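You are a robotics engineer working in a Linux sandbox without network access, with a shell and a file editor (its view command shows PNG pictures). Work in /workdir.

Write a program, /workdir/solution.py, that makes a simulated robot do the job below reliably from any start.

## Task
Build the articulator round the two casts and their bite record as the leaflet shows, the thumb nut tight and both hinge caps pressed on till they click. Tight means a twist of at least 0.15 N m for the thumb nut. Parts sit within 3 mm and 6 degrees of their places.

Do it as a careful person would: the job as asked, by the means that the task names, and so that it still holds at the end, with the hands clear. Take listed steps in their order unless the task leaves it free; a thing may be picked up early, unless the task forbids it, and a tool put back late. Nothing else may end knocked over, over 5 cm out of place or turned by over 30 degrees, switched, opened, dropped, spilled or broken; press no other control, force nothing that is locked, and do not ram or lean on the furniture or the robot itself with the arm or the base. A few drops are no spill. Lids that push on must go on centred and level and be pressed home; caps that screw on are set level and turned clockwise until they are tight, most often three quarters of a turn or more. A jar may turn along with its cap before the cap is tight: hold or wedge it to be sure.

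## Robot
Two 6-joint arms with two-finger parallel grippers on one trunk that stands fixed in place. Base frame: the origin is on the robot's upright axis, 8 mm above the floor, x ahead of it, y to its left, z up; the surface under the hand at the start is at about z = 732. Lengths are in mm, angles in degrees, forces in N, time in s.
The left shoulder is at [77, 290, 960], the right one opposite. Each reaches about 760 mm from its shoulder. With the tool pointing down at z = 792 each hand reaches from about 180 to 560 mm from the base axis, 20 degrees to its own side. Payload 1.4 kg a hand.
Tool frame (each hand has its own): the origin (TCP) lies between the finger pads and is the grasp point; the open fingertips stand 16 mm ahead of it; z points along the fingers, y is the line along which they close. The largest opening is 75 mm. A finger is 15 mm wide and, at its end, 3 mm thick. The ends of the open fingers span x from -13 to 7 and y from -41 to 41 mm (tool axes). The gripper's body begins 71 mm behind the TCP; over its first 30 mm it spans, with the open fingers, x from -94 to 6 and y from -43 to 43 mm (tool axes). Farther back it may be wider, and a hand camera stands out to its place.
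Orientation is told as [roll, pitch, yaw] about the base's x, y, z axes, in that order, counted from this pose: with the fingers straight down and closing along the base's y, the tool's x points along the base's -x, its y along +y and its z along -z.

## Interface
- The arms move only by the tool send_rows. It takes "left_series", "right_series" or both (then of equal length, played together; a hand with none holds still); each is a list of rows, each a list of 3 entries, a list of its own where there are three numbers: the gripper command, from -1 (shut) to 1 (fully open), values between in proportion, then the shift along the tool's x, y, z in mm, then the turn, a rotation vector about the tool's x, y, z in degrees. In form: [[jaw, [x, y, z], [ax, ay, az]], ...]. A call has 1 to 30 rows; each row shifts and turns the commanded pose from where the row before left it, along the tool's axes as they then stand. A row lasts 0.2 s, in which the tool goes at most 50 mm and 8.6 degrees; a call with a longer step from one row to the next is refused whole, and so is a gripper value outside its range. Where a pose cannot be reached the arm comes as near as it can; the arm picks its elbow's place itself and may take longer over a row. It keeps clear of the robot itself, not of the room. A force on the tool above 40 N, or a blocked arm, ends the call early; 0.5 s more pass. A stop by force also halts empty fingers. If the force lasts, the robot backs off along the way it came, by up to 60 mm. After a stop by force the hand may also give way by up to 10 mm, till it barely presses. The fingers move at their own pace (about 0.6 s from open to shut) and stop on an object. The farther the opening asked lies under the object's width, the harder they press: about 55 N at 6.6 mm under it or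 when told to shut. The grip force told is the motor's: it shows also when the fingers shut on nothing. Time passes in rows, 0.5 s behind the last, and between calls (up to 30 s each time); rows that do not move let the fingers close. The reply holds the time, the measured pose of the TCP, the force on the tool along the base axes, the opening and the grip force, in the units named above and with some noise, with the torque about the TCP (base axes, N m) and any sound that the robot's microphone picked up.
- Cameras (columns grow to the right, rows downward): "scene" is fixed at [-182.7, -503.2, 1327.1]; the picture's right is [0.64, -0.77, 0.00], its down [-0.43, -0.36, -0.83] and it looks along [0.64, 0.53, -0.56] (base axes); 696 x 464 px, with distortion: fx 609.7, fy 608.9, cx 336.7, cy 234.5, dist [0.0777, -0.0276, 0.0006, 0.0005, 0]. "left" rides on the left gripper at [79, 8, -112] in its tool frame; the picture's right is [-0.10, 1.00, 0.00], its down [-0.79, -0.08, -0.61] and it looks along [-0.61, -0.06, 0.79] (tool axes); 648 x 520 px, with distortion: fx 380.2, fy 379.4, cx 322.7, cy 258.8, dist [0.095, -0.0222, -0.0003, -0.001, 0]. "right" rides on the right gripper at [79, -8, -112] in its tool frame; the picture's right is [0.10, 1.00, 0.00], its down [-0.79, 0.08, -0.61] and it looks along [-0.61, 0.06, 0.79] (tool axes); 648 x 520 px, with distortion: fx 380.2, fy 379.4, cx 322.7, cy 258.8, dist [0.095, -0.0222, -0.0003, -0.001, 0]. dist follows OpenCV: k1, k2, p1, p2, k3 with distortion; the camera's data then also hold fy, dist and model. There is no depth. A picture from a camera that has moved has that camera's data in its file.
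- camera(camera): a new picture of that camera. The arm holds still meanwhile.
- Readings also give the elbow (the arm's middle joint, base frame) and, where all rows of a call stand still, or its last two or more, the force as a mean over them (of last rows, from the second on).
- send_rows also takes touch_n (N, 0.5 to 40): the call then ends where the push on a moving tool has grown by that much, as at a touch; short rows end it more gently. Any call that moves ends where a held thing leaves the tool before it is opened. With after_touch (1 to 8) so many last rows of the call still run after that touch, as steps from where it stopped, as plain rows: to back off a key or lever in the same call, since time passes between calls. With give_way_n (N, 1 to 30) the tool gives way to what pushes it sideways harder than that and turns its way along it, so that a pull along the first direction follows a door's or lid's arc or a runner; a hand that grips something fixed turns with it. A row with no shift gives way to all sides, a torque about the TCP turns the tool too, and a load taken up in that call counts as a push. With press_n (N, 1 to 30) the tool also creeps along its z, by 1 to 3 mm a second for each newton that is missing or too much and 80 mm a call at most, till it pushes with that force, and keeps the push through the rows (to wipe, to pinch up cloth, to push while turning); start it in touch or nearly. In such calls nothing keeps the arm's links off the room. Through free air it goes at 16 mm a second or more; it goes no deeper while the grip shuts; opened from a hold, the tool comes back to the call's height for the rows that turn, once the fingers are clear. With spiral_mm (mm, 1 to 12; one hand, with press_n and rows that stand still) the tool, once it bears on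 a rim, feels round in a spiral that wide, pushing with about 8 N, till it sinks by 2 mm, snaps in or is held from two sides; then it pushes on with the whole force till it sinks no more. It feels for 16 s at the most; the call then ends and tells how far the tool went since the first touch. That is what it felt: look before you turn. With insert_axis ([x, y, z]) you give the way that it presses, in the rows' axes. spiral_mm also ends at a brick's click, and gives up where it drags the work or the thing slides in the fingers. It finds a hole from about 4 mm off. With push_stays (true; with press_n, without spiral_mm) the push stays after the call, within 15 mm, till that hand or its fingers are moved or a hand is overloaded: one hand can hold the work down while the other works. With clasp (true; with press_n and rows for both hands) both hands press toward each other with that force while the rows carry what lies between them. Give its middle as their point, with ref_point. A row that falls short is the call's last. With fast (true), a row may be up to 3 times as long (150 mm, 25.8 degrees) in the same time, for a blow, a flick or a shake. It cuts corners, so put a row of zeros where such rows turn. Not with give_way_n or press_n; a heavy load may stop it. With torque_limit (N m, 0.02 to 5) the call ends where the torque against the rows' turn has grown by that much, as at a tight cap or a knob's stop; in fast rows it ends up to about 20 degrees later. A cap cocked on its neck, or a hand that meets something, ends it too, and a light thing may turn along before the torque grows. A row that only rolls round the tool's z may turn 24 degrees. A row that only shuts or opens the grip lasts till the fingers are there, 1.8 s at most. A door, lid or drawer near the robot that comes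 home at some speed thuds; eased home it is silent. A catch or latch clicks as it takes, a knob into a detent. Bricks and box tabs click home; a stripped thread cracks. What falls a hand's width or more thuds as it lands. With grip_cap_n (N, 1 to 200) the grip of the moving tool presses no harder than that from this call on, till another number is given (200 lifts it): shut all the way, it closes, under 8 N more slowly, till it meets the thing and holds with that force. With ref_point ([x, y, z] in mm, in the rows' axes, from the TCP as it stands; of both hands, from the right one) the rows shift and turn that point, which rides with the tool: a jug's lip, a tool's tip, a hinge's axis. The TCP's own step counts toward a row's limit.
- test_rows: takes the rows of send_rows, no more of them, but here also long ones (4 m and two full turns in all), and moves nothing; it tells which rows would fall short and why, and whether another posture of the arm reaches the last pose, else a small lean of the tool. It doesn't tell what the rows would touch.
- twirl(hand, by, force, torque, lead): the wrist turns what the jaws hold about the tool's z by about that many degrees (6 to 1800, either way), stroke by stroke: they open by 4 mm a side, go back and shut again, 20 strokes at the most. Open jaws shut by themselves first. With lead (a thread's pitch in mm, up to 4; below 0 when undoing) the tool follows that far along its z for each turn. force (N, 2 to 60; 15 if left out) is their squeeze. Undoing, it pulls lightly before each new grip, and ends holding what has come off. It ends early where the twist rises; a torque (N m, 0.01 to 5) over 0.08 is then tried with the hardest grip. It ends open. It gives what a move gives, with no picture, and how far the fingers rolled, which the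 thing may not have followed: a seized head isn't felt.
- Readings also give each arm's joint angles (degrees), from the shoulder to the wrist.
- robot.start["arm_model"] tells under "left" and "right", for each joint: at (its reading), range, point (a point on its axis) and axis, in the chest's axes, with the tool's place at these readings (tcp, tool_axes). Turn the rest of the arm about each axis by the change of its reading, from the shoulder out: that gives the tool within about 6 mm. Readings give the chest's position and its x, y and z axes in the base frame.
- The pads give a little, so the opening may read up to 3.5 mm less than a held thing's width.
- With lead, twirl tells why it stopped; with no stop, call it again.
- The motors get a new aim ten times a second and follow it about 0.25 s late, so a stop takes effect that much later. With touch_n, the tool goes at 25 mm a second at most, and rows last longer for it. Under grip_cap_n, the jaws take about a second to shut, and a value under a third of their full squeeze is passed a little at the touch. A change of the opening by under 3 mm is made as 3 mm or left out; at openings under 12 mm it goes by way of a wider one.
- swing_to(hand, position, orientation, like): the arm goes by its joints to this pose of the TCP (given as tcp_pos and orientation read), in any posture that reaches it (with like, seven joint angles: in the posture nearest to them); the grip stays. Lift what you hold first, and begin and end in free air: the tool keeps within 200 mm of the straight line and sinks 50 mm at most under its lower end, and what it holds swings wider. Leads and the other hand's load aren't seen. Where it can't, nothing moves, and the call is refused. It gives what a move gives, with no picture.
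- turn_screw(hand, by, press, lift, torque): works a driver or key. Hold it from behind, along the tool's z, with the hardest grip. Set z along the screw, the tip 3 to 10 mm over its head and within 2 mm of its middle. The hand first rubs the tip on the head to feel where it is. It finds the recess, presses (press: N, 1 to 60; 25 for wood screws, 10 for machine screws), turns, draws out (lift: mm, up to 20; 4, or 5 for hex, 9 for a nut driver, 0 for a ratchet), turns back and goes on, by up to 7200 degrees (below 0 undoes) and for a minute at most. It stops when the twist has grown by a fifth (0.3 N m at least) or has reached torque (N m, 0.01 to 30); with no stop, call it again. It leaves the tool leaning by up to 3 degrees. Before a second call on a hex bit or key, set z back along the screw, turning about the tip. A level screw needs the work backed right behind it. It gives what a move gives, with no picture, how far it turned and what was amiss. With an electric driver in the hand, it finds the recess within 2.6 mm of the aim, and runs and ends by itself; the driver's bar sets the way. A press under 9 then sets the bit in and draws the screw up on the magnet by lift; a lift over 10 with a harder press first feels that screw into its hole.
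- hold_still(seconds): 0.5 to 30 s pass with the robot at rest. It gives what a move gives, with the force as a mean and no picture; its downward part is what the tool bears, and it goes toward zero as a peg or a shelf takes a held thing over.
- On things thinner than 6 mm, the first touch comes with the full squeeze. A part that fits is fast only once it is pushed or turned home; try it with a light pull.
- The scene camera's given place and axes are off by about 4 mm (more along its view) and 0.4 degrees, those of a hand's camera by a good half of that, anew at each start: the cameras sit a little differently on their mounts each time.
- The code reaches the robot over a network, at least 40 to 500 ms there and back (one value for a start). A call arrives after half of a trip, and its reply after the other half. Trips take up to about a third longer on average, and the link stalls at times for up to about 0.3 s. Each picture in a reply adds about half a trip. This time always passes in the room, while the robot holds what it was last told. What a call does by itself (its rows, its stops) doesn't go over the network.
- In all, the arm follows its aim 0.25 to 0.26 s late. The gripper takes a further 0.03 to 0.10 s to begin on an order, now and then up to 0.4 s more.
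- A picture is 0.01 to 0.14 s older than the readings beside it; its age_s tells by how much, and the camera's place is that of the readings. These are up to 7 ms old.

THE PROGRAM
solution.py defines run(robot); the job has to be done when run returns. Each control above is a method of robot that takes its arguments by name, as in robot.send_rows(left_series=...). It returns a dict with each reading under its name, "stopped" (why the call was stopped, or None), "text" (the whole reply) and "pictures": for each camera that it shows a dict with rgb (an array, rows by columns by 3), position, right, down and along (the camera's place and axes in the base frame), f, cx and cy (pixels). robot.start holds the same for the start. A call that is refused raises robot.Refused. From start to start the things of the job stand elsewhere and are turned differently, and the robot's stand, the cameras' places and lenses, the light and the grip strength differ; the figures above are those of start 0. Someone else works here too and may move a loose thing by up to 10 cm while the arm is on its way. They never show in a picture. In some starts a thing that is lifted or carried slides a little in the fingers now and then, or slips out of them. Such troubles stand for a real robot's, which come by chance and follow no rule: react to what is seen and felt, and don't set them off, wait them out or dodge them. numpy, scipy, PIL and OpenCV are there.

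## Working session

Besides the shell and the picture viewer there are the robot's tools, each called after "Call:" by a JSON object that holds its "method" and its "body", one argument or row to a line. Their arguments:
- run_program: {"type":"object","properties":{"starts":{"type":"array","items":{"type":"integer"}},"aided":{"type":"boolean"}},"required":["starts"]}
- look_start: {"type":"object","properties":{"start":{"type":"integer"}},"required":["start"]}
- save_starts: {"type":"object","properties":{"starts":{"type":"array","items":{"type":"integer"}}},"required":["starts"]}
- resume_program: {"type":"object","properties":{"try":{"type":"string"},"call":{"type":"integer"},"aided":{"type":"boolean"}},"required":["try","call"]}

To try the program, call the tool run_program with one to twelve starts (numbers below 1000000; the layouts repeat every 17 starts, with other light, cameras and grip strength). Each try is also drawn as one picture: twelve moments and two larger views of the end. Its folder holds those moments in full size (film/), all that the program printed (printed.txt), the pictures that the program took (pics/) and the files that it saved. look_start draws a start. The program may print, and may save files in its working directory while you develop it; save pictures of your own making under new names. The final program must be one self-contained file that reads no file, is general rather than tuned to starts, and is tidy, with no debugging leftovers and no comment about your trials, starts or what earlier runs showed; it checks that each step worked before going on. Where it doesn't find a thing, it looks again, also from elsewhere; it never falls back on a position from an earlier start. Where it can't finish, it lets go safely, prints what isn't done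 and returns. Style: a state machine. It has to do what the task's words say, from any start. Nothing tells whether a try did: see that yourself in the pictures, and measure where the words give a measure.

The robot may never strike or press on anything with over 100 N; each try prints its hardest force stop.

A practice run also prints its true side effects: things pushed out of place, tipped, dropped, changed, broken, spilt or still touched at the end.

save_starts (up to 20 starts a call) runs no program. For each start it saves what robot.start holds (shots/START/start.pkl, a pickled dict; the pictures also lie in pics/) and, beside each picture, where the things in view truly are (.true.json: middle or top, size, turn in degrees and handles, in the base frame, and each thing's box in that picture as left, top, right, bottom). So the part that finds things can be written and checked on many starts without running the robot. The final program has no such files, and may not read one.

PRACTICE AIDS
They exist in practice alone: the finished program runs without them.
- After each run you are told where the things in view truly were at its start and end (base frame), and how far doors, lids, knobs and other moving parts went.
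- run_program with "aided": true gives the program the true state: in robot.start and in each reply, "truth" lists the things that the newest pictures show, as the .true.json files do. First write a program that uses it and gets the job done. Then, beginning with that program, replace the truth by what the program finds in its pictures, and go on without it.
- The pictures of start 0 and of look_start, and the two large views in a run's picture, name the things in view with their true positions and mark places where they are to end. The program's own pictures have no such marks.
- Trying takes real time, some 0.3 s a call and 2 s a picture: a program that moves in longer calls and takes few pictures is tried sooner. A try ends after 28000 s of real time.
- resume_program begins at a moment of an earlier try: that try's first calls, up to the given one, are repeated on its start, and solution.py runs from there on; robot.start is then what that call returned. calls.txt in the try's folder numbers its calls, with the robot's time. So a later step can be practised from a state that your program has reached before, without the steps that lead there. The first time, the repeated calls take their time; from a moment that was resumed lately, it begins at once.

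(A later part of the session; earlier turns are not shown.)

```bash
cd /workdir && cat src/g_hand.py src/h_world.py
```

```text
# ---------------------------------------------------------------------------
# Moving a soft arm exactly: commands lead the joints by their friction and load
# ---------------------------------------------------------------------------

class Setback(Exception):
    """A step did not work."""


CAMERA_MOUNT = {"left": from_twist([80.49, 7.14, -111.49, -0.4973, -0.54676, 1.60152]),
                "right": from_twist([79.49, -6.96, -111.98, -0.53443, -0.48377, 1.41511])}
STIFFNESS = np.radians([80, 80, 80, 10, 10, 10])              # N m per degree
FRICTION = np.array([0.32, 1.2, 0.72, 0.6, 0.65, 0.65])       # degrees that a moving joint trails
SMALLEST_STEP = np.array([0.15, 0.12, 0.6, 0.05, 0.06, 0.1])  # degrees that a joint can move by
WIDE_OPEN = 75.0
PAD = np.array([0.0, 0.0, 10.0])


class Hand:
    def __init__(self, robot, belief, name):
        self.robot, self.name = robot, name
        self.reply = robot.start
        self.linkage = Linkage(belief, name, backward(name, self.read_pose()))
        self.tool = Node(belief, self.linkage, np.eye(4), spread(0.5, 0.1))
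        self.camera = Node(belief, self.tool, CAMERA_MOUNT[name], spread(2.5, 0.25))
        self.command, self.load = self.joints, np.zeros(6)
        self.opening, self.squeeze = WIDE_OPEN, 30.0
        self.in_step = False
        self.other = None

    def reading(self, what):
        return np.array(self.reply[f"{self.name}_{what}"], float)

    def read_pose(self):
        turn = Rotation.from_euler("xyz", self.reading("orientation"), degrees=True)
        return pose(self.reading("tcp_pos"), turn.as_matrix() @ DOWNWARD)

    @property
    def joints(self):
        return self.linkage.joints

    @property
    def gap(self):
        return float(self.reading("finger_gap"))

    def joints_for(self, tool):
        return self.linkage.joints_for(tool @ inverse(self.tool.rest))

    def tool_at(self, joints):
        return self.linkage.tool_at(joints) @ self.tool.rest

    def take(self, reply):
        self.reply = reply
        self.linkage.follow(backward(self.name, self.read_pose()))

    def heard(self, sound):
        return sound in self.reply["text"].lower()

    def synchronise(self):
        """Makes the commanded pose a known one; rows only tell steps from it."""
        here = self.read_pose()
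        try:
            self.take(self.robot.swing_to(hand=self.name, position=self.reading("tcp_pos").tolist(),
                                          orientation=self.reading("orientation").tolist()))
            self.in_step = True
        except self.robot.Refused:
            return
        self.command = backward(self.name, here)

    def rows_to(self, command):
        for count in itertools.count(1):
            poses = [forward(self.name, joints) for joints in np.linspace(self.command, command, count + 1)]
            steps = np.array([to_twist(inverse(a) @ b) for a, b in zip(poses, poses[1:])])
            if norm(steps[:, :3]).max() < 48 and norm(steps[:, 3:]).max() < np.radians(8.4):
                self.command, jaw = command, 2 * self.opening / WIDE_OPEN - 1
                return [[jaw, step[:3].tolist(), np.degrees(step[3:]).tolist()] for step in steps]

    def send(self, commands, **options):
        rows = [row for command in commands for row in self.rows_to(command)]
        for first in range(0, len(rows), 30):
            series = {f"{self.name}_series": rows[first:first + 30]}
            self.take(self.robot.send_rows(**series, grip_cap_n=self.squeeze, **options))
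            reasons = [f"{key}: {text}" for key, text in self.reply.items()
                       if text and (key.startswith("stopped") or "out of reach" in key)]
            if reasons:
                self.command, self.in_step = self.joints, False
                raise Setback(reasons[0])

    def follow(self, path, extra=0.0, free=True):
        """Goes through these joint angles; extra is the lead for a force that the tool is to exert."""
        before, path = self.joints, np.vstack([self.joints, path])
        way = np.tanh(np.diff(path, axis=0) / 0.02)
        self.send(path + self.load + FRICTION * np.vstack([way, way[-1]]) + extra)
        if free:
            steady = (np.abs(way[-3:].mean(0)) > 0.95) & (np.abs(self.joints - before) > 2 * SMALLEST_STEP + 0.3)
            self.learn_load(way[-1], 0.7 * steady)

    def learn_load(self, way, rate):
        self.load += rate * np.clip(self.command - self.joints - FRICTION * way - self.load, -0.8, 0.8)

    def line(self, start, goal, pace):
        """Joint angles along a straight way between two sets of them, pace mm apart."""
        a, b = self.tool_at(start), self.tool_at(goal)
        count = int(max(norm(b[:3, 3] - a[:3, 3]), 4 * np.abs(goal - start).max()) / pace) + 1
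        swung = np.linspace(start, goal, count + 1)[1:]
        straight = np.array([self.joints_for(pose(position, self.tool_at(joints)[:3, :3]))
                             for joints, position in zip(swung, np.linspace(a[:3, 3], b[:3, 3], count + 1)[1:])])
        return straight if min(map(leeway, straight)) > -1 else swung

    def glide(self, goal, pace=8.0, free=True):
        joints = self.joints_for(goal)
        if leeway(joints) < -4:
            raise Setback("the arm does not reach there")
        self.follow(self.line(self.joints, joints, pace), free=free)

    def missing(self, goal, point):
        """The shift of a point of the tool, and the turn, that would bring the tool to the goal."""
        here = self.tool.placed
        return np.r_[apply(goal, point) - apply(here, point), to_twist(goal @ inverse(here))[3:]]

    def lead_for(self, joints, point, force, twist=0.0):
        """The lead of the joints for a force at a point of the tool and a twist about the upright."""
        torques = joint_torques(self.name, joints, force, apply(forward(self.name, joints), point))
        return (torques + twist * chain(self.name, joints)[1][:, 2]) / STIFFNESS

    def creep(self, goal, point, push=0.0, free=True):
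        """One small step; joints that would stick and then jump stay still, and the others make up for them."""
        twists = self.linkage.twists(self.joints)
        twists[:3] += np.cross(twists[3:].T, apply(self.tool.placed, point)).T
        weights, missing = np.array([1, 1, 0.6, 30, 30, 50]), self.missing(goal, point)
        moving = np.ones(6, bool)
        while True:
            step = np.linalg.lstsq(weights[:, None] * twists * moving, weights * missing, rcond=1e-6)[0] * moving
            small = moving & (np.abs(step) < SMALLEST_STEP)
            if not small.any():
                break
            moving[np.argmax(SMALLEST_STEP * small)] = False
        before, way = self.joints, np.sign(step)
        step += moving * (way * JOINT_PLAY + self.linkage.play)
        lead = np.clip(way * (self.command - before - self.load), FRICTION, FRICTION + 0.6 * free)
        start = before + self.load + way * lead + self.lead_for(before, point, -push * UP)
        self.send([start, start + step])
        if free:
            self.learn_load(way, 0.3 * (way * (self.joints - before) > 0.1))

    def settle(self, goal, point=PAD, within=0.5, tries=6):
        for _ in range(tries):
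            missing = self.missing(goal, point)
            if norm(missing[:3] * [1, 1, 0.5]) < within and norm(missing[3:]) < np.radians(0.7 + within):
                return
            if norm(missing[:3]) > 12 or norm(missing[3:]) > np.radians(5):
                self.glide(goal)
            else:
                self.creep(goal, point)

    def relax(self):
        self.send([self.joints + self.load])

    def set_jaws(self, opening, squeeze=None):
        self.opening, self.squeeze = float(np.clip(opening, 0, WIDE_OPEN)), squeeze or self.squeeze
        self.send([self.command] * (3 if opening else 7))


# ---------------------------------------------------------------------------
# Finding the things and keeping track of them
# ---------------------------------------------------------------------------

MODEL_ERROR = spread(0.15, 0.1)
ANYWHERE = spread([40, 40, 0.15], [0.15, 0.15, 15])
NUDGED = spread([4, 4, 0.1], [0.1, 0.1, 5])
SLID = spread(3, 5)
GOOD_FIT = 0.5


class Thing(Node):
    def __init__(self, belief, name, kind, seat=None, base=None):
        self.name, self.kind, self.shape, self.seat, self.base = name, kind, kind.shape, seat, base
        self.found, self.seated, self.misses = False, False, 0
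        super().__init__(belief, None, np.eye(4), np.zeros((6, 6)))

    def attach(self, parent, rest, doubt):
        super().attach(parent, rest, self.possible(doubt))

    def possible(self, doubt):
        """A round thing's turn about its own axis neither shows nor matters."""
        keep = np.array([1, 1, 1, 1, 1, self.kind.period != ROUND])
        return doubt * keep * keep[:, None]

    @property
    def middle(self):
        return apply(self.placed, self.shape.middle)

    def turns(self):
        return [upright(0, 0, 0, yaw) for yaw in np.arange(0, 360, self.kind.period)]


class World:
    def __init__(self, robot):
        self.robot, self.belief = robot, Belief()
        self.bench = Node(self.belief, None, pose((0, 0, 738)), spread([0, 0, 15], [0.03, 0.03, 0]))
        self.left, self.right = self.hands = [Hand(robot, self.belief, name) for name in SIDE]
        self.left.other, self.right.other = self.right, self.left
        self.frame, self.leaflet, self.stand = fixtures = [
            Thing(self.belief, *named) for named in (("frame", FRAME), ("leaflet", LEAFLET), ("stand", STAND))]
        self.named = {thing.name: thing for thing in fixtures}
        for name, kind, seat, base in STEPS:
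            self.named[name] = Thing(self.belief, name, kind, pose(seat), self.named[base])
        self.things = list(self.named.values())
        self.parts = self.things[len(fixtures):]
        self.site = None

    def calibrate(self, hand):
        """Finds how the camera sits on its mount from the outlines of the fingers."""
        for opening in (38, WIDE_OPEN):
            hand.set_jaws(opening)
            fit = Fit(self.picture(hand), finger_outlines(hand.gap), *self.belief.expect(hand.camera, hand.tool), reach=20)
            if fit.score > GOOD_FIT:
                self.belief.learn(hand.camera, hand.tool, fit.at, fit.information, fit.pull)

    def picture(self, hand):
        return View(self.robot.camera(camera=hand.name)["pictures"][hand.name])

    def look(self, hand):
        """Takes a picture and learns from it; gives the things that it confirms."""
        return Sight(self, hand, self.picture(hand)).study()

    def on_bench(self, position):
        if self.site is None:
            return 250 < position[0] < 750 and abs(position[1]) < 400
        x, y, _ = apply(inverse(self.site), position)
        return -220 < x < 370 and -520 < y < 470


class Sight:
    """What one picture tells of the world."""

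    def __init__(self, world, hand, view):
        self.world, self.belief, self.hand, self.camera, self.view = world, world.belief, hand, hand.camera, view

    def study(self):
        world, confirmed = self.world, []
        for thing in world.things:
            if thing.found and self.track(thing):
                confirmed.append(thing)
        for thing in world.things:
            if not thing.found and (thing is world.frame or world.frame.parent) and self.find(thing):
                confirmed.append(thing)
        return confirmed

    def screens(self, thing, at):
        """The solids that may hide the thing, in the camera's axes."""
        screens = screens_of(gripper_shape(round(self.hand.gap)), inverse(self.camera.rest))
        middle, back = apply(at, thing.shape.middle), inverse(self.camera.placed)
        for other in self.world.things:
            if other is not thing and other.found:
                other_at = back @ other.placed
                there = apply(other_at, other.shape.middle)
                if norm(unit(there) - unit(middle)) < other.shape.radius / norm(there) + thing.shape.radius / norm(middle) + 0.05:
                    screens += screens_of(other.shape, other_at)
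        return screens

    def fit(self, thing, expected, doubt, screens):
        """The best fit within the doubt, by way of a search where that spans more than a few pixels."""
        shape, view = thing.shape, self.view
        outline = Outline(view, shape, expected, screens, None)
        if len(outline.points) > 8:
            slopes = outline.slopes(expected)
            blur = np.sqrt(np.percentile(((slopes @ doubt) * slopes).sum(1), 85))
            if blur > 2.5:
                steps = int(min(2.5 * np.sqrt(doubt[5, 5]) * shape.radius / 3, 4))
                guesses = [expected @ from_twist([0, 0, 0, 0, 0, 3 * k / shape.radius]) for k in range(-steps, steps + 1)]
                reach = 2 * int(min(1.5 * blur + 2, 45))
                for _, start in search(view, shape, guesses, screens, reach, thing.kind.colour):
                    return Fit(view, shape, expected, doubt, screens, 8, start)
        return Fit(view, shape, expected, doubt, screens, 5)

    def track(self, thing):
        expected, doubt = self.belief.expect(self.camera, thing)
        middle = apply(expected, thing.shape.middle)
        if middle[2] < 30 or norm(middle[:2]) - thing.shape.radius > middle[2]:
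            return False
        screens = self.screens(thing, expected)
        fit = self.fit(thing, expected, doubt + MODEL_ERROR, screens)
        if fit.seen < 0.2:
            return False
        loose = thing.parent is self.world.bench
        if fit.score < 0.8 and fit.seen > 0.35 and not thing.seated:
            slack = thing.possible(NUDGED if loose else self.slack(thing))
            moved = self.fit(thing, expected, doubt + MODEL_ERROR + slack, screens)
            if moved.score > max(fit.score + 0.12, GOOD_FIT + 0.05) and moved.seen > 0.3:
                self.belief.loosen(thing, slack, 1.0)
                fit = moved
        if fit.score > GOOD_FIT:
            thing.misses = 0
            self.learn(thing, fit)
            return True
        if loose and fit.seen > 0.5 and fit.score < 0.3 and thing is not self.world.leaflet:
            thing.found = False
        return False

    def slack(self, thing):
        """A held thing slides along the pads and turns about the line between them."""
        if thing.parent is not self.hand.tool:
            return SLID
        carry = adjoint(inverse(thing.rest) @ pose(PAD))
        return carry @ spread([3, 0.3, 3], [2, 7, 2]) @ carry.T

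    def learn(self, thing, fit):
        error = MODEL_ERROR * (100 if thing is self.world.leaflet else 1)
        self.belief.learn(self.camera, thing, fit.at, fit.information, fit.pull, error)

    def find(self, thing):
        world = self.world
        if thing.name in IN_STAND:
            return False
        bench, doubt = self.belief.expect(self.camera, world.bench)
        if thing is world.leaflet:
            candidates, reach = [[world.site @ upright(x, y, 0, yaw) for x in range(190, 320, 30)
                                  for y in range(-120, 121, 40) for yaw in (-4, 0, 4)]], 24
        else:
            candidates, reach = (self.blobs if thing.kind.colour else self.sweep)(thing, bench), 16
        best = None
        for rests in candidates:
            screens = self.screens(thing, bench @ rests[0])
            guesses = [bench @ rest for rest in rests]
            for _, start in search(self.view, thing.shape, guesses, screens, reach + 2 * int(thing.shape.radius / 12) % 24,
                                   thing.kind.colour, 3):
                rest = inverse(bench) @ start
                rest = upright(*self.on_plane(bench, start[:3, 3], 0)[:2], 0, yaw_of(rest))
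                carry = adjoint(inverse(rest))
                prior = carry @ doubt @ carry.T + thing.possible(ANYWHERE) + MODEL_ERROR
                fit = Fit(self.view, thing.shape, bench @ rest, prior, screens, 8)
                if self.convincing(thing, fit) and (best is None or fit.score > best[0].score):
                    best = fit, rest
        if best is None:
            return False
        thing.attach(world.bench, best[1], ANYWHERE)
        thing.found = True
        self.learn(thing, best[0])
        if world.site is None:
            world.site = thing.placed
        if thing is world.stand:
            self.fill_stand()
        return True

    def convincing(self, thing, fit):
        if thing is self.world.leaflet:
            return fit.score > 0.45 and fit.seen > 0.2
        if fit.score < 0.6 or fit.seen < 0.6:
            return False
        if not thing.kind.colour:
            return True
        outline = fit.outline
        inner = (outline.pixels - 3 * outline.normals)[outline.contour]
        return self.view.sample(inner[None], self.view.colour(thing.kind.colour)).mean() > 0.3

    def fill_stand(self):
        """The posts and the pin stand in the stand's holes; each is confirmed before it is gripped."""
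        world = self.world
        nearer = min(world.stand.turns(), key=lambda turn: norm(apply(world.stand.placed @ turn, IN_STAND["left post"])
                                                                - world.frame.middle))
        for name, hole in IN_STAND.items():
            thing = world.named[name]
            if thing.parent in (None, world.stand):
                lean = 2.0 if thing.kind is PIN else 0.5
                thing.attach(world.stand, nearer @ pose(hole), spread([0.4, 0.4, 0.3], [lean, lean, 1.5]))
                thing.found = True

    @staticmethod
    def on_plane(bench, ray, height):
        """Where a ray meets the level plane at a height over the bench, in the bench's axes."""
        eye, way = inverse(bench)[:3, 3], ray @ bench[:3, :3]
        return eye + way * (height - eye[2]) / min(way[2], -1e-6)

    def vacant(self, thing, position):
        """Whether the thing could lie there: on the bench, and not where another thing is."""
        position = apply(self.world.bench.placed, position)
        others = [other for other in self.world.things if other.found and other is not thing]
        solids = [solid for other in others for solid in screens_of(other.shape, other.placed)]
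        return self.world.on_bench(position) and not any((planes @ np.r_[position, 1]).max() < 3 for planes in solids)

    def blobs(self, thing, bench):
        """For each patch of the thing's colour and size, the ways in which the thing might lie there."""
        mask = (self.view.colour(thing.kind.colour) > 0.5).astype(np.uint8)
        for corners in gripper_shape(round(self.hand.gap)).corners:
            hull = cv2.convexHull(self.view.project(apply(inverse(self.camera.rest), corners)).astype(np.int32))
            cv2.polylines(cv2.fillConvexPoly(mask, hull, 0), [hull], True, 0, 9)
        mask = cv2.morphologyEx(mask, cv2.MORPH_OPEN, np.ones((3, 3), np.uint8))
        _, _, stats, centres = cv2.connectedComponentsWithStats(mask)
        found = []
        for area, ray in zip(stats[1:, cv2.CC_STAT_AREA], self.view.rays(centres)[1:]):
            position = self.on_plane(bench, ray, thing.shape.middle[2])
            size = thing.shape.radius * self.view.focal[0] / max(apply(bench, position)[2], 1)
            if 0.4 < area / size ** 2 < 5 and self.vacant(thing, position):
                yaws = np.arange(0, thing.kind.period, 15 if thing.shape.radius < 60 else 7.5)
                found.append((-area, [upright(*position[:2], 0, yaw) for yaw in yaws]))
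        return [rests for _, rests in sorted(found, key=lambda item: item[0])[:5]]

    def sweep(self, thing, bench, cell=1.5):
        """The likeliest places of the thing's outline, in the picture redrawn as if taken from straight above."""
        y, x = np.mgrid[-560:660:cell, 180:860:cell].astype(np.float32)
        coarse = np.stack([x, y, np.full_like(x, thing.shape.box[1, 2])], -1)
        pixels = self.view.project(apply(bench, coarse))
        rows, columns = np.nonzero(self.view.inside(pixels))
        if not len(rows):
            return []
        window = np.s_[rows.min():rows.max() + 1, columns.min():columns.max() + 1]
        x, y, pixels = x[window], y[window], pixels[window]
        shown = padded(self.view.inside(pixels).astype(np.float32), 0)
        maps = [layer * shown for layer in edge_maps(self.view.sample(pixels))]
        points, _, outward, _, contour = thing.shape.seen_from(1e4 * UP + 1)
        chosen = np.flatnonzero(contour)[::max(1, contour.sum() // 60)]
        found = []
        for yaw in np.arange(0, thing.kind.period, 4 if thing.kind.period != ROUND else ROUND):
            offsets = np.round(points[chosen] @ rot("z", yaw).T / cell).astype(int) + SEARCH_PAD
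            score = sum(maps[b][row:row + x.shape[0]:2, column:column + x.shape[1]:2]
                        for b, (column, row, _) in zip(direction_bins(outward[chosen] @ rot("z", yaw).T), offsets))
            _, top, _, (column, row) = cv2.minMaxLoc(score)
            position = np.array([x[2 * row, 2 * column], y[2 * row, 2 * column], thing.shape.middle[2]])
            if top > 0.4 * len(chosen) and self.vacant(thing, position):
                found.append((-top, [upright(*position[:2], 0, yaw)]))
        return [rests for _, rests in sorted(found, key=lambda item: item[0])[:4]]
```

```bash
cd /workdir && cat dev/lib.py dev/tools.py dev/calib.py dev/mont.py dev/base0.py; ls shots/0 shots/0/pics; cat shots/0/pics/*scene.true.json | head -c 5000
```

```text
import os;os.environ["OPENBLAS_NUM_THREADS"]="1"
import glob,os,pickle,sys,json,time
_here=os.path.dirname(os.path.abspath(__file__))
for _f in sorted(glob.glob(_here+'/../src/*.py')): exec(compile(open(_f).read(),_f,'exec'))
np.set_printoptions(suppress=True,linewidth=200,precision=2)
from lib import *
import base0
def draw(view,items,sc=2,crop=None,g=0.7,label=''):
    """items: list of (shape, at, screens)"""
    im=(255*(view.rgb[...,::-1]/255.)**g).astype(np.uint8)
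    outs=[(Outline(view,s,a,scr,3),a) for s,a,scr in items]
    if crop:
        px=outs[0][0].pixels if len(outs[0][0].pixels) else np.array([[320,240]])
        c=(px.min(0)+px.max(0))/2;x0=int(np.clip(c[0]-crop[0]/2,0,view.width-crop[0]));y0=int(np.clip(c[1]-crop[1]/2,0,view.height-crop[1]))
        im=im[y0:y0+crop[1],x0:x0+crop[0]]
    else: x0=y0=0
    im=cv2.resize(im,None,fx=sc,fy=sc,interpolation=cv2.INTER_CUBIC if sc>=1 else cv2.INTER_AREA)
    for o,a in outs:
        if len(o.points)<=8: continue
        miss,clear=o.misses(a,0.7)
        for p,m,c in zip(o.pixels,miss,clear):
            q=((p-[x0,y0]+0.5)*sc-0.5)
            cv2.circle(im,(int(q[0]*16),int(q[1]*16)),14 if sc>1.5 else 6,(0,255,0) if abs(m)<0.8 and c>0.3 else (0,0,255),-1,cv2.LINE_AA,4)
    im=np.ascontiguousarray(im[::-1,::-1])
    cv2.putText(im,label,(3,14),0,0.45,(0,255,255),1)
    return im
def mont(ims,cols,out='/tmp/m.png'):
    ims=list(ims)
    while len(ims)%cols: ims.append(ims[0]*0)
    cv2.imwrite(out,np.vstack([np.hstack(ims[i:i+cols]) for i in range(0,len(ims),cols)]))
def shots(run,tags=None):
    L=pickle.load(open(f'/workdir/runs/{run}/log.pkl','rb'));out=[];last=None;prev={}
    for i,(t,r,c) in enumerate(L):
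        if 'left_tcp_pos' in r:
            for h in('left','right'):
                if last is not None and np.abs(np.subtract(r[h+'_joint angles'],last[h+'_joint angles'])).max()>1: prev[h]=np.delete(last[h+'_joint angles'],2)
            last=r
        for h,p in r['pictures'].items():
            if h!='scene' and (tags is None or t in tags):
                v=View(p);v.h=h;v.i=i;v.tag=t;v.run=run;v.gap=last[h+'_finger_gap']
                v.tool=pose(last[h+'_tcp_pos'],base0.rpy2R(last[h+'_orientation']));v.q=np.delete(last[h+'_joint angles'],2);v.qprev=prev.get(h,v.q)
                out.append(v)
    return out
from scipy.spatial import cKDTree
MOUNT0={'left':from_twist([79.29,7.14,-111.49,-0.4973,-0.54676,1.60152]),'right':from_twist([78.29,-6.96,-111.98,-0.53443,-0.48377,1.41511])}
def shape_ba(build,P,sig,obs,iters=(6,5,4,3,2,1.5,1,1,.7,.7,.7,.7),quiet=False,bias_sig=1e-3):
    """P dict of params, sig dict of prior sigmas (0/absent = fixed). obs: list of dict(views=[(view,arg,screens)],at,guess,doubt)"""
    P=dict(P);P0=dict(P);names=[k for k in P if sig.get(k,sig.get('*',0))>0];n=len(names)+1;bias=0
    for scale in iters:
        cache={}
        def shapes(arg):
            if arg not in cache: cache[arg]=[build(P,arg)]+[build({**P,k:P[k]+1e-6},arg) for k in names]
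            return cache[arg]
        S=np.diag([1/sig.get(k,sig.get('*'))**2 for k in names]+[1/bias_sig**2]);g=S@np.array([P0[k]-P[k] for k in names]+[-bias]);back=[];allm=[]
        for o in obs:
            H=np.zeros((6+n,6+n));b=np.zeros(6+n);pr=np.linalg.inv(o['doubt']);H[:6,:6]=pr;b[:6]=-pr@to_twist(inverse(o['guess'])@o['at'])
            for v,arg,scr in o['views']:
                ss=shapes(arg);ol=Outline(v,ss[0],o['at'],scr,max(3,round(2*scale)))
                if len(ol.points)<=8: continue
                eye=inverse(o['at'])[:3,3];p0=ss[0].seen_from(eye)[0]
                J=ol.slopes(o['at']);cols=[]
                for s in ss[1:]:
                    p=s.seen_from(eye)[0];d,i=cKDTree(p).query(ol.points)
                    cols.append(np.where(d<1e-4,((p[i]-ol.points)*J[:,:3]).sum(1)/1e-6,0))
                J=np.c_[J,np.array(cols+[ol.contour*1.]).T]
                miss,clear=ol.misses(o['at'],scale);miss=miss-bias*ol.contour
                w=ol.weight*clear*np.minimum(ol.length,6)/EDGE_VARIANCE/(1+(miss/(1.5*scale))**2)**2*min(1,1/scale**2)
                H+=J.T@(w[:,None]*J);b+=J.T@(w*miss);allm+=list(miss[(clear>.3)&ol.contour])
            Hi=np.linalg.inv(H[:6,:6]);S+=H[6:,6:]-H[6:,:6]@Hi@H[:6,6:];g+=b[6:]-H[6:,:6]@Hi@b[:6];back.append((Hi,H[:6,6:],b[:6]))
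        d=np.linalg.solve(S,g);bias+=d[-1]
        for k,x in zip(names,d): P[k]+=x
        for o,(Hi,B,b) in zip(obs,back): o['at']=o['at']@from_twist(Hi@(b-B@d))
    sd=np.sqrt(np.diag(np.linalg.inv(S)));allm=np.abs(allm)
    if not quiet: print(', '.join('%s=%.2f(%.2f)'%(k,P[k],s) for k,s in zip(names,sd)),'bias %.2f(%.2f) | med miss %.2f inl %.2f n %d'%(bias,sd[-1],np.median(allm),(allm<1).mean(),len(obs)))
    return P
def fit_mount(views,h):
    at=inverse(MOUNT0[h]);A=adjoint(MOUNT0[h]);C=A@spread(2.3,0.25)@A.T
    for v in views:
        if v.h==h and v.gap>30:
            f=Fit(v,finger_outlines(v.gap),at,C,(),20);at=f.at;C=np.linalg.inv(np.linalg.inv(C)+f.information)
    return inverse(at)
def prep(run,tags=None,mrun=None):
    V=shots(run,tags);F=shots(mrun or run,['fing']);M={h:fit_mount(F,h) for h in MOUNT0}
    for v in V:
        v.mount=M[v.h];v.scr=screens_of(gripper_shape(round(v.gap)),inverse(v.mount));v.cam=v.tool@v.mount
    return V
def truth(run):
    T={}
    for t,r,c in pickle.load(open(f'/workdir/runs/{run}/log.pkl','rb'))[:30]:
        for x in r.get('truth',[]):
            if 'yaw' in x and not any(x['centre']==y['centre'] for y in T.get(x['name'],[])): T.setdefault(x['name'],[]).append(x)
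    return T
from tools import *
def frame_build(P,_=None):
    s=Shape(3);r=P['r']
    s.prism(rectangle(P['bx'],84,74),P['z0'],28,r,foot=.7).prism(rectangle(P['mx'],P['bx']+1,P['my']),P['z0'],P['mz'],r,foot=.7).prism(rectangle(-84,P['mx']+1,P['ny']),P['z0'],P['nz'],r,foot=.7)
    s.hole(rectangle(P['px']-P['pl'],P['px']+P['pl'],P['pw']),P['hz']+3,.3,3).hole(circle(P['tr'],P['tx']),P['hz']+3,.3,3)
    for sg in(1,-1): s.hole(rectangle(P['sx']-P['sl'],P['sx']+P['sl'],P['sw'],sg*P['sy']),P['sz']+3,.3,3)
    return s
class Rig:
    def __init__(s,tz):
        s.B=B=Belief();s.table=Node(B,None,pose((0,0,tz)),spread([0,0,.3],0));s.link={};s.tool={};s.cam={}
        for h in SIDE:
            s.link[h]=Linkage(B,h,np.zeros(6));s.tool[h]=Node(B,s.link[h],np.eye(4),spread(.5,.1));s.cam[h]=Node(B,s.tool[h],MOUNT0[h],spread(2.3,.25))
    def at(s,v): s.link[v.h].follow(backward(v.h,v.tool));v.mount=s.cam[v.h].rest;v.scr=screens_of(gripper_shape(round(v.gap)),inverse(v.mount));v.cam=s.cam[v.h].placed
def calibrate(run,verbose=False):
    t=truth(run)['articulator frame'][0];R=Rig(t['foot_top_z'][0]);B=R.B;S=frame_build(json.load(open('frameP.json')))
    R.frame=Node(B,R.table,upright(*t['centre'][:2],0,t['yaw']+90),spread([.3,.3,0],[0,0,.3]))
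    for v in shots(run,['fing']):
        if v.gap>30:
            f=Fit(v,finger_outlines(v.gap),*B.expect(R.cam[v.h],R.tool[v.h]),(),20);B.learn(R.cam[v.h],R.tool[v.h],f.at,f.information,f.pull)
    R.obs=[]
    for v in shots(run,['cal']):
        R.at(v);g,C=B.expect(R.cam[v.h],R.frame);g0=g;F=spread(.2,.08)
        if np.sqrt(np.diag(C)[:3].max())>2:
            L=v.image.mean(2);f=search(v,S,[from_twist([0,0,0,0,0,a])@g for a in(-.06,0,.06)],v.scr,70,'black');del v.edges
            if not f or f[0][0]<.5: continue
            f=Fit(v,S,f[0][1],spread(15,4),v.scr,10)
        else: f=Fit(v,S,g,C+F,v.scr,8)
        e=to_twist(inverse(g0)@f.at)
        if verbose: print(v.h[0],'%.2f %.2f'%(f.score,f.seen),e*[1,1,1,57,57,57],'%.1f'%(e@np.linalg.solve(C+F,e)))
        if f.score>.6: B.learn(R.cam[v.h],R.frame,f.at,f.information,f.pull,F);R.obs.append((v,f))
    return R
if __name__=='__main__':
    R=calibrate(sys.argv[1],True)
    for h in SIDE: print(R.link[h].base.values,R.link[h].offset.values,R.link[h].sag.values,to_twist(R.tool[h].rest),to_twist(inverse(MOUNT0[h])@R.cam[h].rest))
import sys,cv2,numpy as np,glob,os
# usage: mont.py out cols scale [flip] [crop=x0,y0,x1,y1] files...
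out=sys.argv[1];cols=int(sys.argv[2]);sc=float(sys.argv[3]);a=sys.argv[4:]
flip='flip' in a;crop=[x for x in a if x.startswith('crop=')];fs=[x for x in a if x!='flip' and not x.startswith('crop=')]
ims=[]
for f in fs:
    im=cv2.imread(f)
    if crop:
        x0,y0,x1,y1=map(int,crop[0][5:].split(','));im=im[y0:y1,x0:x1]
    if flip: im=im[::-1,::-1]
    if os.environ.get('G'): im=(255*(im/255.)**float(os.environ['G'])).astype(np.uint8)
    im=cv2.resize(im,None,fx=sc,fy=sc,interpolation=cv2.INTER_CUBIC if sc>1 else cv2.INTER_AREA)
    if ims and im.shape!=ims[0].shape: im=cv2.resize(im,ims[0].shape[1::-1])
    cv2.putText(im,os.path.basename(f)[:-4],(3,14),0,0.5,(0,255,255),1);ims.append(im)
while len(ims)%cols: ims.append(ims[0]*0)
cv2.imwrite(out,np.vstack([np.hstack(ims[i:i+cols]) for i in range(0,len(ims),cols)]))
import numpy as np, cv2, pickle, time
from scipy.spatial.transform import Rotation as Rot
R0=np.diag([-1.,1.,-1.])
def rpy2R(o): return Rot.from_euler('xyz',o,degrees=True).as_matrix()@R0
def R2rpy(R): return Rot.from_matrix(R@R0).as_euler('xyz',degrees=True)
class X:
    def __init__(s,robot):
        s.r=robot; s.last=robot.start; s.jaw={'left':1,'right':1}; s.log=[('start',robot.start,None)]
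        s.cmd={h:s.pose(h) for h in ('left','right')}
    def pose(s,h): return np.array(s.last[h+'_tcp_pos']),rpy2R(s.last[h+'_orientation'])
    def rec(s,tag,rep):
        s.log.append((tag,rep,dict(s.cmd)))
        if 'left_tcp_pos' in rep: s.last=rep
        return rep
    def rows(s,h,p,R,step=40,astep=8):
        p0,Ra=s.cmd[h]; rv=Rot.from_matrix(Ra.T@R).as_rotvec()
        n=int(max(1,np.ceil(np.linalg.norm(p-p0)/step),np.ceil(np.degrees(np.linalg.norm(rv))/astep)))
        out=[]
        for i in range(n):
            Ri=Ra@Rot.from_rotvec(rv*i/n).as_matrix()
            out.append([s.jaw[h],(Ri.T@(p-p0)/n).tolist(),np.degrees(rv/n).tolist()])
        return out
    def go(s,h,p,o,tag='',step=40,still=2,**k):
        p=np.array(p,float); R=rpy2R(o) if np.ndim(o)==1 else o
        rows=s.rows(h,p,R,step)+[[s.jaw[h],[0,0,0],[0,0,0]]]*still
        s.cmd[h]=(p,R)
        for i in range(0,len(rows),30):
            rep=s.rec(tag,s.r.send_rows(**{h+'_series':rows[i:i+30]},**k))
        extra={k:v for k,v in rep.items() if not k.startswith(('left_','right_','chest','left joints','right joints')) and k not in('text','truth','pictures','stopped','clock')}
        print(tag,h,'want',np.round(p,1),np.round(R2rpy(R),1),'d',np.round(rep[h+'_tcp_pos']-p,1),np.round(rep[h+'_orientation']-R2rpy(R),1),rep[h+'_ft_force'],rep[h+'_finger_gap'],rep['stopped'],rep['clock'],extra or '')
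        return rep
    def cam(s,c,tag=''): return s.rec(tag,s.r.camera(camera=c))
    def save(s): pickle.dump(s.log,open('log.pkl','wb'))
def Rx(a):c,s=np.cos(np.radians(a)),np.sin(np.radians(a));return np.array([[1,0,0],[0,c,-s],[0,s,c]])
def Ry(a):c,s=np.cos(np.radians(a)),np.sin(np.radians(a));return np.array([[c,0,s],[0,1,0],[-s,0,c]])
def Rz(a):c,s=np.cos(np.radians(a)),np.sin(np.radians(a));return np.array([[c,-s,0],[s,c,0],[0,0,1]])
SG={'left':1,'right':-1}
def fk(h,q):
    sg=SG[h]
    R=Rz(-sg*q[0]); p=np.array([60,300*sg,960.])+R@[20,0,0]
    R=R@Ry(q[1]); p=p+R@[0,0,264]
    R=R@Ry(q[2]); p=p+R@[-60,0,245]
    R=R@Ry(q[3]); p=p+R@[0,0,74]
    R=R@Rx(-sg*(q[4]-90))@Rz(-sg*q[5]); p=p+R@[44,0,166.3]
    return p,R
LO=np.array([-140,-20,24,-84,8,-112]);HI=np.array([160,112,150,84,172,112])
def ik(h,p,R):
    sg=SG[h];W=p-R@[44,0,166.3]-[60,300*sg,960]
    ph=np.degrees(np.arctan2(W[1],W[0]));M=Rz(ph).T@R
    a=np.degrees(np.arcsin(-M[1,2]));s=np.arctan2(M[0,2],M[2,2])%(2*np.pi);b=np.degrees(np.arctan2(M[1,0],M[1,1]))
    r=np.hypot(W[0],W[1])-20-74*np.sin(s);z=W[2]-74*np.cos(s);L=np.hypot(245,60)
    c=(r*r+z*z-264**2-L*L)/(2*264*L)
    if abs(c)>1: return None
    e=np.arccos(c);q2=np.degrees(np.arctan2(r,z)-np.arctan2(L*np.sin(e),264+L*c));q3=np.degrees(e+np.arctan2(60,245))
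    q=np.array([-sg*ph,q2,q3,np.degrees(s)-q2-q3,90-sg*a,-sg*b])
    return q if (q>LO).all() and (q<HI).all() else None
def jgo(s,h,p,o,tag='',still=1,**k):
    p=np.array(p,float); R=rpy2R(o) if np.ndim(o)==1 else o
    q1=ik(h,p,R)
    if q1 is None or (p+R@[79,0,-112])[0]<195:
        print('skip',tag,p.round(),R2rpy(R).round()); return None
    q0=ik(h,*s.cmd[h])
    if q0 is None: q0=np.delete(s.last[h+'_joint angles'],2)
    for n in range(1,80):
        P=[s.cmd[h]]+[fk(h,q0+(q1-q0)*i/n) for i in range(1,n+1)]
        rows=[[s.jaw[h],(A.T@(b-a)).tolist(),Rot.from_matrix(A.T@B).as_rotvec(degrees=True).tolist()] for (a,A),(b,B) in zip(P,P[1:])]
        if all(np.linalg.norm(r[1])<45 and np.linalg.norm(r[2])<8.4 for r in rows): break
    rows+=[[s.jaw[h],[0,0,0],[0,0,0]]]*still
    s.cmd[h]=(p,R)
    for i in range(0,len(rows),30):
        rep=s.rec(tag,s.r.send_rows(**{h+'_series':rows[i:i+30]},**k))
        if 'reach' in rep['text'] or rep['stopped']:
            print(tag,rep['stopped'],[v for k,v in rep.items() if 'reach' in k]); s.cmd[h]=s.pose(h); return rep
    return rep
X.jgo=jgo
shots/0:
pics
start.pkl

shots/0/pics:
000_left.json
000_left.png
000_left.true.json
000_right.json
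000_right.png
000_right.true.json
000_scene.json
000_scene.png
000_scene.true.json
{"time_s": 0.0, "things": [{"name": "incisal table", "centre": [336.0, 327.0, 743.0], "size": [30.0, 30.0, 22.0], "yaw": -77.0, "tilt": 0, "foot_top_z": [732.0, 754.0], "box": [160, 206, 179, 223]}, {"name": "mounting plate", "centre": [498.0, 230.0, 742.0], "size": [54.0, 54.0, 20.0], "yaw": -176.0, "tilt": 0, "foot_top_z": [732.0, 752.0], "box": [253, 184, 293, 209]}, {"name": "yellow lower cast", "centre": [255.0, 137.0, 752.0], "size": [58.0, 57.0, 40.0], "yaw": 17.0, "tilt": 0, "foot_top_z": [732.0, 772.0], "box": [183, 253, 223, 289]}, {"name": "bite record", "centre": [508.0, 323.0, 738.0], "size": [63.0, 48.0, 11.0], "yaw": 77.0, "tilt": 0, "foot_top_z": [732.0, 743.0], "box": [225, 174, 257, 195]}, {"name": "green upper cast", "centre": [317.0, 241.0, 763.0], "size": [58.0, 57.0, 60.0], "yaw": -35.0, "tilt": 0, "foot_top_z": [732.0, 793.0], "box": [172, 212, 210, 249]}, {"name": "fork post", "centre": [555.0, -164.0, 799.0], "size": [18.0, 22.0, 114.0], "yaw": -102.0, "tilt": 0, "foot_top_z": [742.0, 856.0], "box": [467, 200, 491, 259]}, {"name": "fork post", "centre": [534.0, -262.0, 799.0], "size": [18.0, 22.0, 114.0], "yaw": -102.0, "tilt": 0, "foot_top_z": [742.0, 856.0], "box": [519, 229, 548, 291]}, {"name": "articulator arm", "centre": [400.0, -92.0, 738.0], "size": [134.0, 150.0, 12.0], "yaw": -83.0, "tilt": 0, "foot_top_z": [732.0, 744.0], "box": [378, 259, 440, 305]}, {"name": "incisal pin", "centre": [545.0, -215.0, 795.0], "size": [18.0, 18.0, 114.0], "yaw": -102.0, "tilt": 2, "foot_top_z": [737.0, 852.0], "box": [498, 217, 519, 271]}, {"name": "hinge cap", "centre": [350.0, -237.0, 740.0], "size": [27.0, 27.0, 15.0], "yaw": 122.0, "tilt": 0, "foot_top_z": [732.0, 747.0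], "box": [433, 348, 456, 371]}, {"name": "hinge cap", "centre": [283.0, -275.0, 740.0], "size": [27.0, 27.0, 15.0], "yaw": 169.0, "tilt": 0, "foot_top_z": [732.0, 747.0], "box": [430, 391, 455, 418]}, {"name": "thumb nut", "centre": [278.0, -18.0, 739.0], "size": [24.0, 24.0, 14.0], "yaw": 134.0, "tilt": 0, "foot_top_z": [732.0, 746.0], "box": [278, 307, 295, 325]}, {"name": "articulator frame", "centre": [402.0, 94.0, 746.0], "size": [148.0, 168.0, 28.0], "yaw": -90.0, "tilt": 0, "foot_top_z": [732.0, 760.0], "box": [244, 204, 312, 278]}, {"name": "post stand", "centre": [545.0, -213.0, 747.0], "size": [150.0, 50.0, 30.0], "yaw": -102.0, "tilt": 0, "foot_top_z": [732.0, 762.0], "box": [451, 245, 553, 316]}, {"name": "articulator leaflet", "centre": [653.0, 95.0, 865.0], "size": [420.0, 193.0, 265.0], "yaw": -90.0, "tilt": 0, "foot_top_z": [732.0, 998.0], "box": [267, 52, 517, 256]}]}
```

View /workdir/start0/pics/000_scene.png

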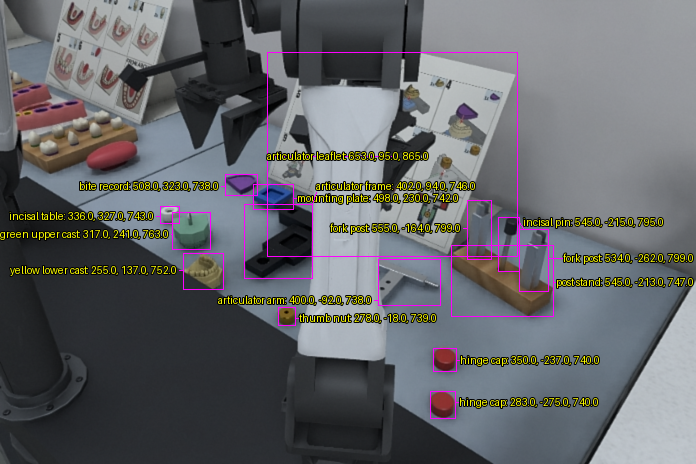

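```bash
cd /workdir && ls ex5 | head -80; ls /tmp/*.png | head -40; cat /tmp/ov.txt | head -60
```

```text
articarm_105r.png
articarm_107r.png
articarm_109r.png
articarm_111r.png
biterec_068l.png
biterec_070l.png
biterec_072l.png
biterec_074l.png
fingefin_152r.png
fingefin_154r.png
fingefin_156r.png
fingefin_159r.png
fingefin_161r.png
forkpos_125r.png
forkpos_127r.png
forkpos_129r.png
framefra_028l.png
framefra_030l.png
framefra_032l.png
framefra_034l.png
framefra_036l.png
framefra_038l.png
framefra_040l.png
framefra_042l.png
framefra_044l.png
greencas_048l.png
greencas_050l.png
greencas_052l.png
greencas_054l.png
hingecap_115r.png
hingecap_117r.png
hingecap_119r.png
hingecap_121r.png
incispin_133r.png
incispin_135r.png
incispin_137r.png
incispin_139r.png
incistab_058l.png
incistab_060l.png
incistab_062l.png
incistab_064l.png
leaflea_003l.png
leaflea_005l.png
leaflea_007l.png
leaflea_009l.png
leaflea_011l.png
leaflea_013l.png
leaflea_015l.png
leaflea_017l.png
leaflea_019l.png
leaflea_021l.png
leaflea_023l.png
leaflea_025l.png
mountpla_078l.png
mountpla_080l.png
mountpla_082l.png
mountpla_084l.png
standsta_142r.png
standsta_144r.png
standsta_146r.png
standsta_148r.png
startsta_000l.png
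startsta_000r.png
startsta_000s.png
thumbnut_098r.png
thumbnut_100r.png
thumbnut_102r.png
yelloyel_087l.png
yelloyel_089l.png
yelloyel_091l.png
yelloyel_093l.png
/tmp/m.png
/tmp/m1.png
/tmp/m2.png
/tmp/sc0.png
/tmp/sc1.png
START 0 [-182.7 -503.2 1327.1] (464, 696, 3) 609.7 (520, 648, 3) 380.2 [302.3, 135.3, 954.1] [316.4, -102.0, 953.4] [0.3, -0.1, 959.9]
   articulator arm        [400.0, -92.0, 738.0] [134.0, 150.0, 12.0] -83.0 0 [732.0, 744.0] 
   articulator frame      [402.0, 94.0, 746.0] [148.0, 168.0, 28.0] -90.0 0 [732.0, 760.0] 
   articulator leaflet    [653.0, 95.0, 865.0] [420.0, 193.0, 265.0] -90.0 0 [732.0, 998.0] 
   bite record            [508.0, 323.0, 738.0] [63.0, 48.0, 11.0] 77.0 0 [732.0, 743.0] 
   fork post              [534.0, -262.0, 799.0] [18.0, 22.0, 114.0] -102.0 0 [742.0, 856.0] 
   fork post              [555.0, -164.0, 799.0] [18.0, 22.0, 114.0] -102.0 0 [742.0, 856.0] 
   green upper cast       [317.0, 241.0, 763.0] [58.0, 57.0, 60.0] -35.0 0 [732.0, 793.0] 
   hinge cap              [283.0, -275.0, 740.0] [27.0, 27.0, 15.0] 169.0 0 [732.0, 747.0] 
   hinge cap              [350.0, -237.0, 740.0] [27.0, 27.0, 15.0] 122.0 0 [732.0, 747.0] 
   incisal pin            [545.0, -215.0, 795.0] [18.0, 18.0, 114.0] -102.0 2 [737.0, 852.0] 
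   incisal table          [336.0, 327.0, 743.0] [30.0, 30.0, 22.0] -77.0 0 [732.0, 754.0] 
   mounting plate         [498.0, 230.0, 742.0] [54.0, 54.0, 20.0] -176.0 0 [732.0, 752.0] 
   post stand             [545.0, -213.0, 747.0] [150.0, 50.0, 30.0] -102.0 0 [732.0, 762.0] 
   thumb nut              [278.0, -18.0, 739.0] [24.0, 24.0, 14.0] 134.0 0 [732.0, 746.0] 
   yellow lower cast      [255.0, 137.0, 752.0] [58.0, 57.0, 40.0] 17.0 0 [732.0, 772.0] 
START 1 [ -16.4  789.7 1228. ] (464, 696, 3) 608.5 (520, 648, 3) 380.2 [258.4, 80.5, 984.5] [312.8, -109.2, 959.8] [0.1, 0.2, 960.1]
   articulator arm        [428.0, -171.0, 744.0] [134.0, 150.0, 12.0] 179.0 0 [738.0, 750.0] 
   articulator frame      [462.0, 57.0, 752.0] [148.0, 168.0, 28.0] -90.0 0 [738.0, 766.0] 
   articulator leaflet    [711.0, 57.0, 871.0] [420.0, 193.0, 265.0] -90.0 0 [738.0, 1003.0] 
   bite record            [553.0, 265.0, 744.0] [63.0, 48.0, 11.0] -99.0 0 [738.0, 749.0] 
   fork post              [548.0, -236.0, 805.0] [18.0, 22.0, 114.0] -101.0 0 [748.0, 862.0] 
   fork post              [568.0, -138.0, 805.0] [18.0, 22.0, 114.0] -101.0 0 [748.0, 862.0] 
   green upper cast       [390.0, 241.0, 768.0] [58.0, 57.0, 60.0] 94.0 0 [738.0, 799.0] 
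   hinge cap              [302.0, -140.0, 746.0] [27.0, 27.0, 15.0] -120.0 0 [738.0, 753.0] 
   hinge cap              [473.0, -391.0, 746.0] [27.0, 27.0, 15.0] 164.0 0 [738.0, 753.0] 
   incisal pin            [558.0, -189.0, 800.0] [18.0, 18.0, 114.0] -101.0 2 [743.0, 858.0] 
   incisal table          [300.0, -17.0, 749.0] [30.0, 30.0, 22.0] -88.0 0 [738.0, 760.0] 
   mounting plate         [465.0, 201.0, 748.0] [54.0, 54.0, 20.0] -85.0 0 [738.0, 758.0] 
   post stand             [558.0, -187.0, 753.0] [150.0, 50.0, 30.0] -101.0 0 [738.0, 768.0] 
   thumb nut              [369.0, -351.0, 745.0] [24.0, 24.0, 14.0] 25.0 0 [738.0, 752.0] 
   yellow lower cast      [465.0, 368.0, 758.0] [58.0, 57.0, 40.0] -159.0 0 [738.0, 778.0] 
START 2 [ 247.   689.7 1460.6] (464, 696, 3) 432.8 (520, 648, 3) 380.2 [261.0, 74.2, 997.4] [324.5, -221.9, 964.9] [0.1, 0.1, 960.2]
   articulator arm        [405.0, -202.0, 750.0] [134.0, 150.0, 12.0] -97.0 0 [744.0, 756.0] 
   articulator frame      [447.0, -7.0, 758.0] [148.0, 168.0, 28.0] -94.0 0 [744.0, 772.0] 
   articulator leaflet    [698.0, -22.0, 877.0] [420.0, 193.0, 265.0] -95.0 0 [744.0, 1009.0] 
   bite record            [325.0, 293.0, 749.0] [63.0, 48.0, 11.0] 116.0 0 [744.0, 755.0] 
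   fork post              [556.0, -385.0, 811.0] [18.0, 22.0, 114.0] -94.0 0 [754.0, 868.0] 
   fork post              [563.0, -285.0, 811.0] [18.0, 22.0, 114.0] -94.0 0 [754.0, 868.0] 
   green upper cast       [549.0, 162.0, 774.0] [58.0, 57.0, 60.0] -101.0 0 [744.0, 804.0] 
   hinge cap              [470.0, -313.0, 751.0] [27.0, 27.0, 15.0] 94.0 0 [744.0, 759.0] 
   hinge cap              [481.0, -450.0, 751.0] [27.0, 27.0, 15.0] -65.0 0 [744.0, 759.0] 
   incisal pin            [560.0, -337.0, 806.0] [18.0, 18.0, 114.0] -94.0 2 [749.0, 864.0] 
   incisal table          [363.0, 120.0, 755.0] [30.0, 30.0, 22.0] 28.0 0 [744.0, 766.0] 
   mounting plate         [459.0, 166.0, 754.0] [54.0, 54.0, 20.0] -92.0 0 [744.0, 764.0] 
   post stand             [560.0, -335.0, 759.0] [150.0, 50.0, 30.0] -94.0 0 [744.0, 774.0] 
   thumb nut              [308.0, -66.0, 751.0] [24.0, 24.0, 14.0] 131.0 0 [744.0, 758.0] 
   yellow lower cast      [439.0, 263.0, 764.0] [58.0, 57.0, 40.0] 55.0 0 [744.0, 783.0] 
START 3 [ 283.   261.8 1797.1] (464, 696, 3) 475.6 (520, 648, 3) 380.2 [280.3, 181.1, 1011.5] [275.9, -443.8, 1006.5] [-0.0, 0.0, 959.9]
   articulator arm        [450.0, -306.0, 753.0] [134.0, 150.0, 12.0] 92.0 0 [747.0, 759.0] 
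   articulator frame      [529.0, 44.0, 761.0] [148.0, 168.0, 28.0] -97.0 0 [747.0, 775.0] 
   bite record            [477.0, 270.0, 752.0] [63.0, 48.0, 11.0] 47.0 0 [747.0, 758.0] 
   disinfectant spray bottle [575.0, -615.0, 1029.0] [99.0, 52.0, 225.0] -97.0 0 [917.0, 1141.0] 
   fork post              [541.0, -193.0, 814.0] [18.0, 22.0, 114.0] -97.0 0 [757.0, 871.0] 
   fork post              [554.0, -94.0, 814.0] [18.0, 22.0, 114.0] -97.0 0 [757.0, 871.0] 
   green upper cast       [566.0, 172.0, 777.0] [58.0, 57.0, 60.0] -118.0 0 [747.0, 807.0] 
   hinge cap              [383.0, -184.0, 754.0] [27.0, 27.0, 15.0] 162.0 0 [747.0, 762.0] 
   hinge cap              [436.0, -87.0, 754.0] [27.0, 27.0, 15.0] -163.0 0 [747.0, 762.0] 
   incisal pin            [548.0, -146.0, 809.0] [18.0, 18.0, 114.0] -97.0 2 [751.0, 867.0] 
   incisal table          [423.0, 180.0, 758.0] [30.0, 30.0, 22.0] -90.0 0 [747.0, 769.0] 
```

```bash
cd /workdir && G=0.8 python3 dev/mont.py /tmp/m.png 3 0.85 flip ex5/leaflea_007l.png ex5/leaflea_015l.png ex5/leaflea_023l.png ex5/forkpos_127r.png ex5/greencas_050l.png ex5/biterec_070l.png
```

```text
(no output)
```

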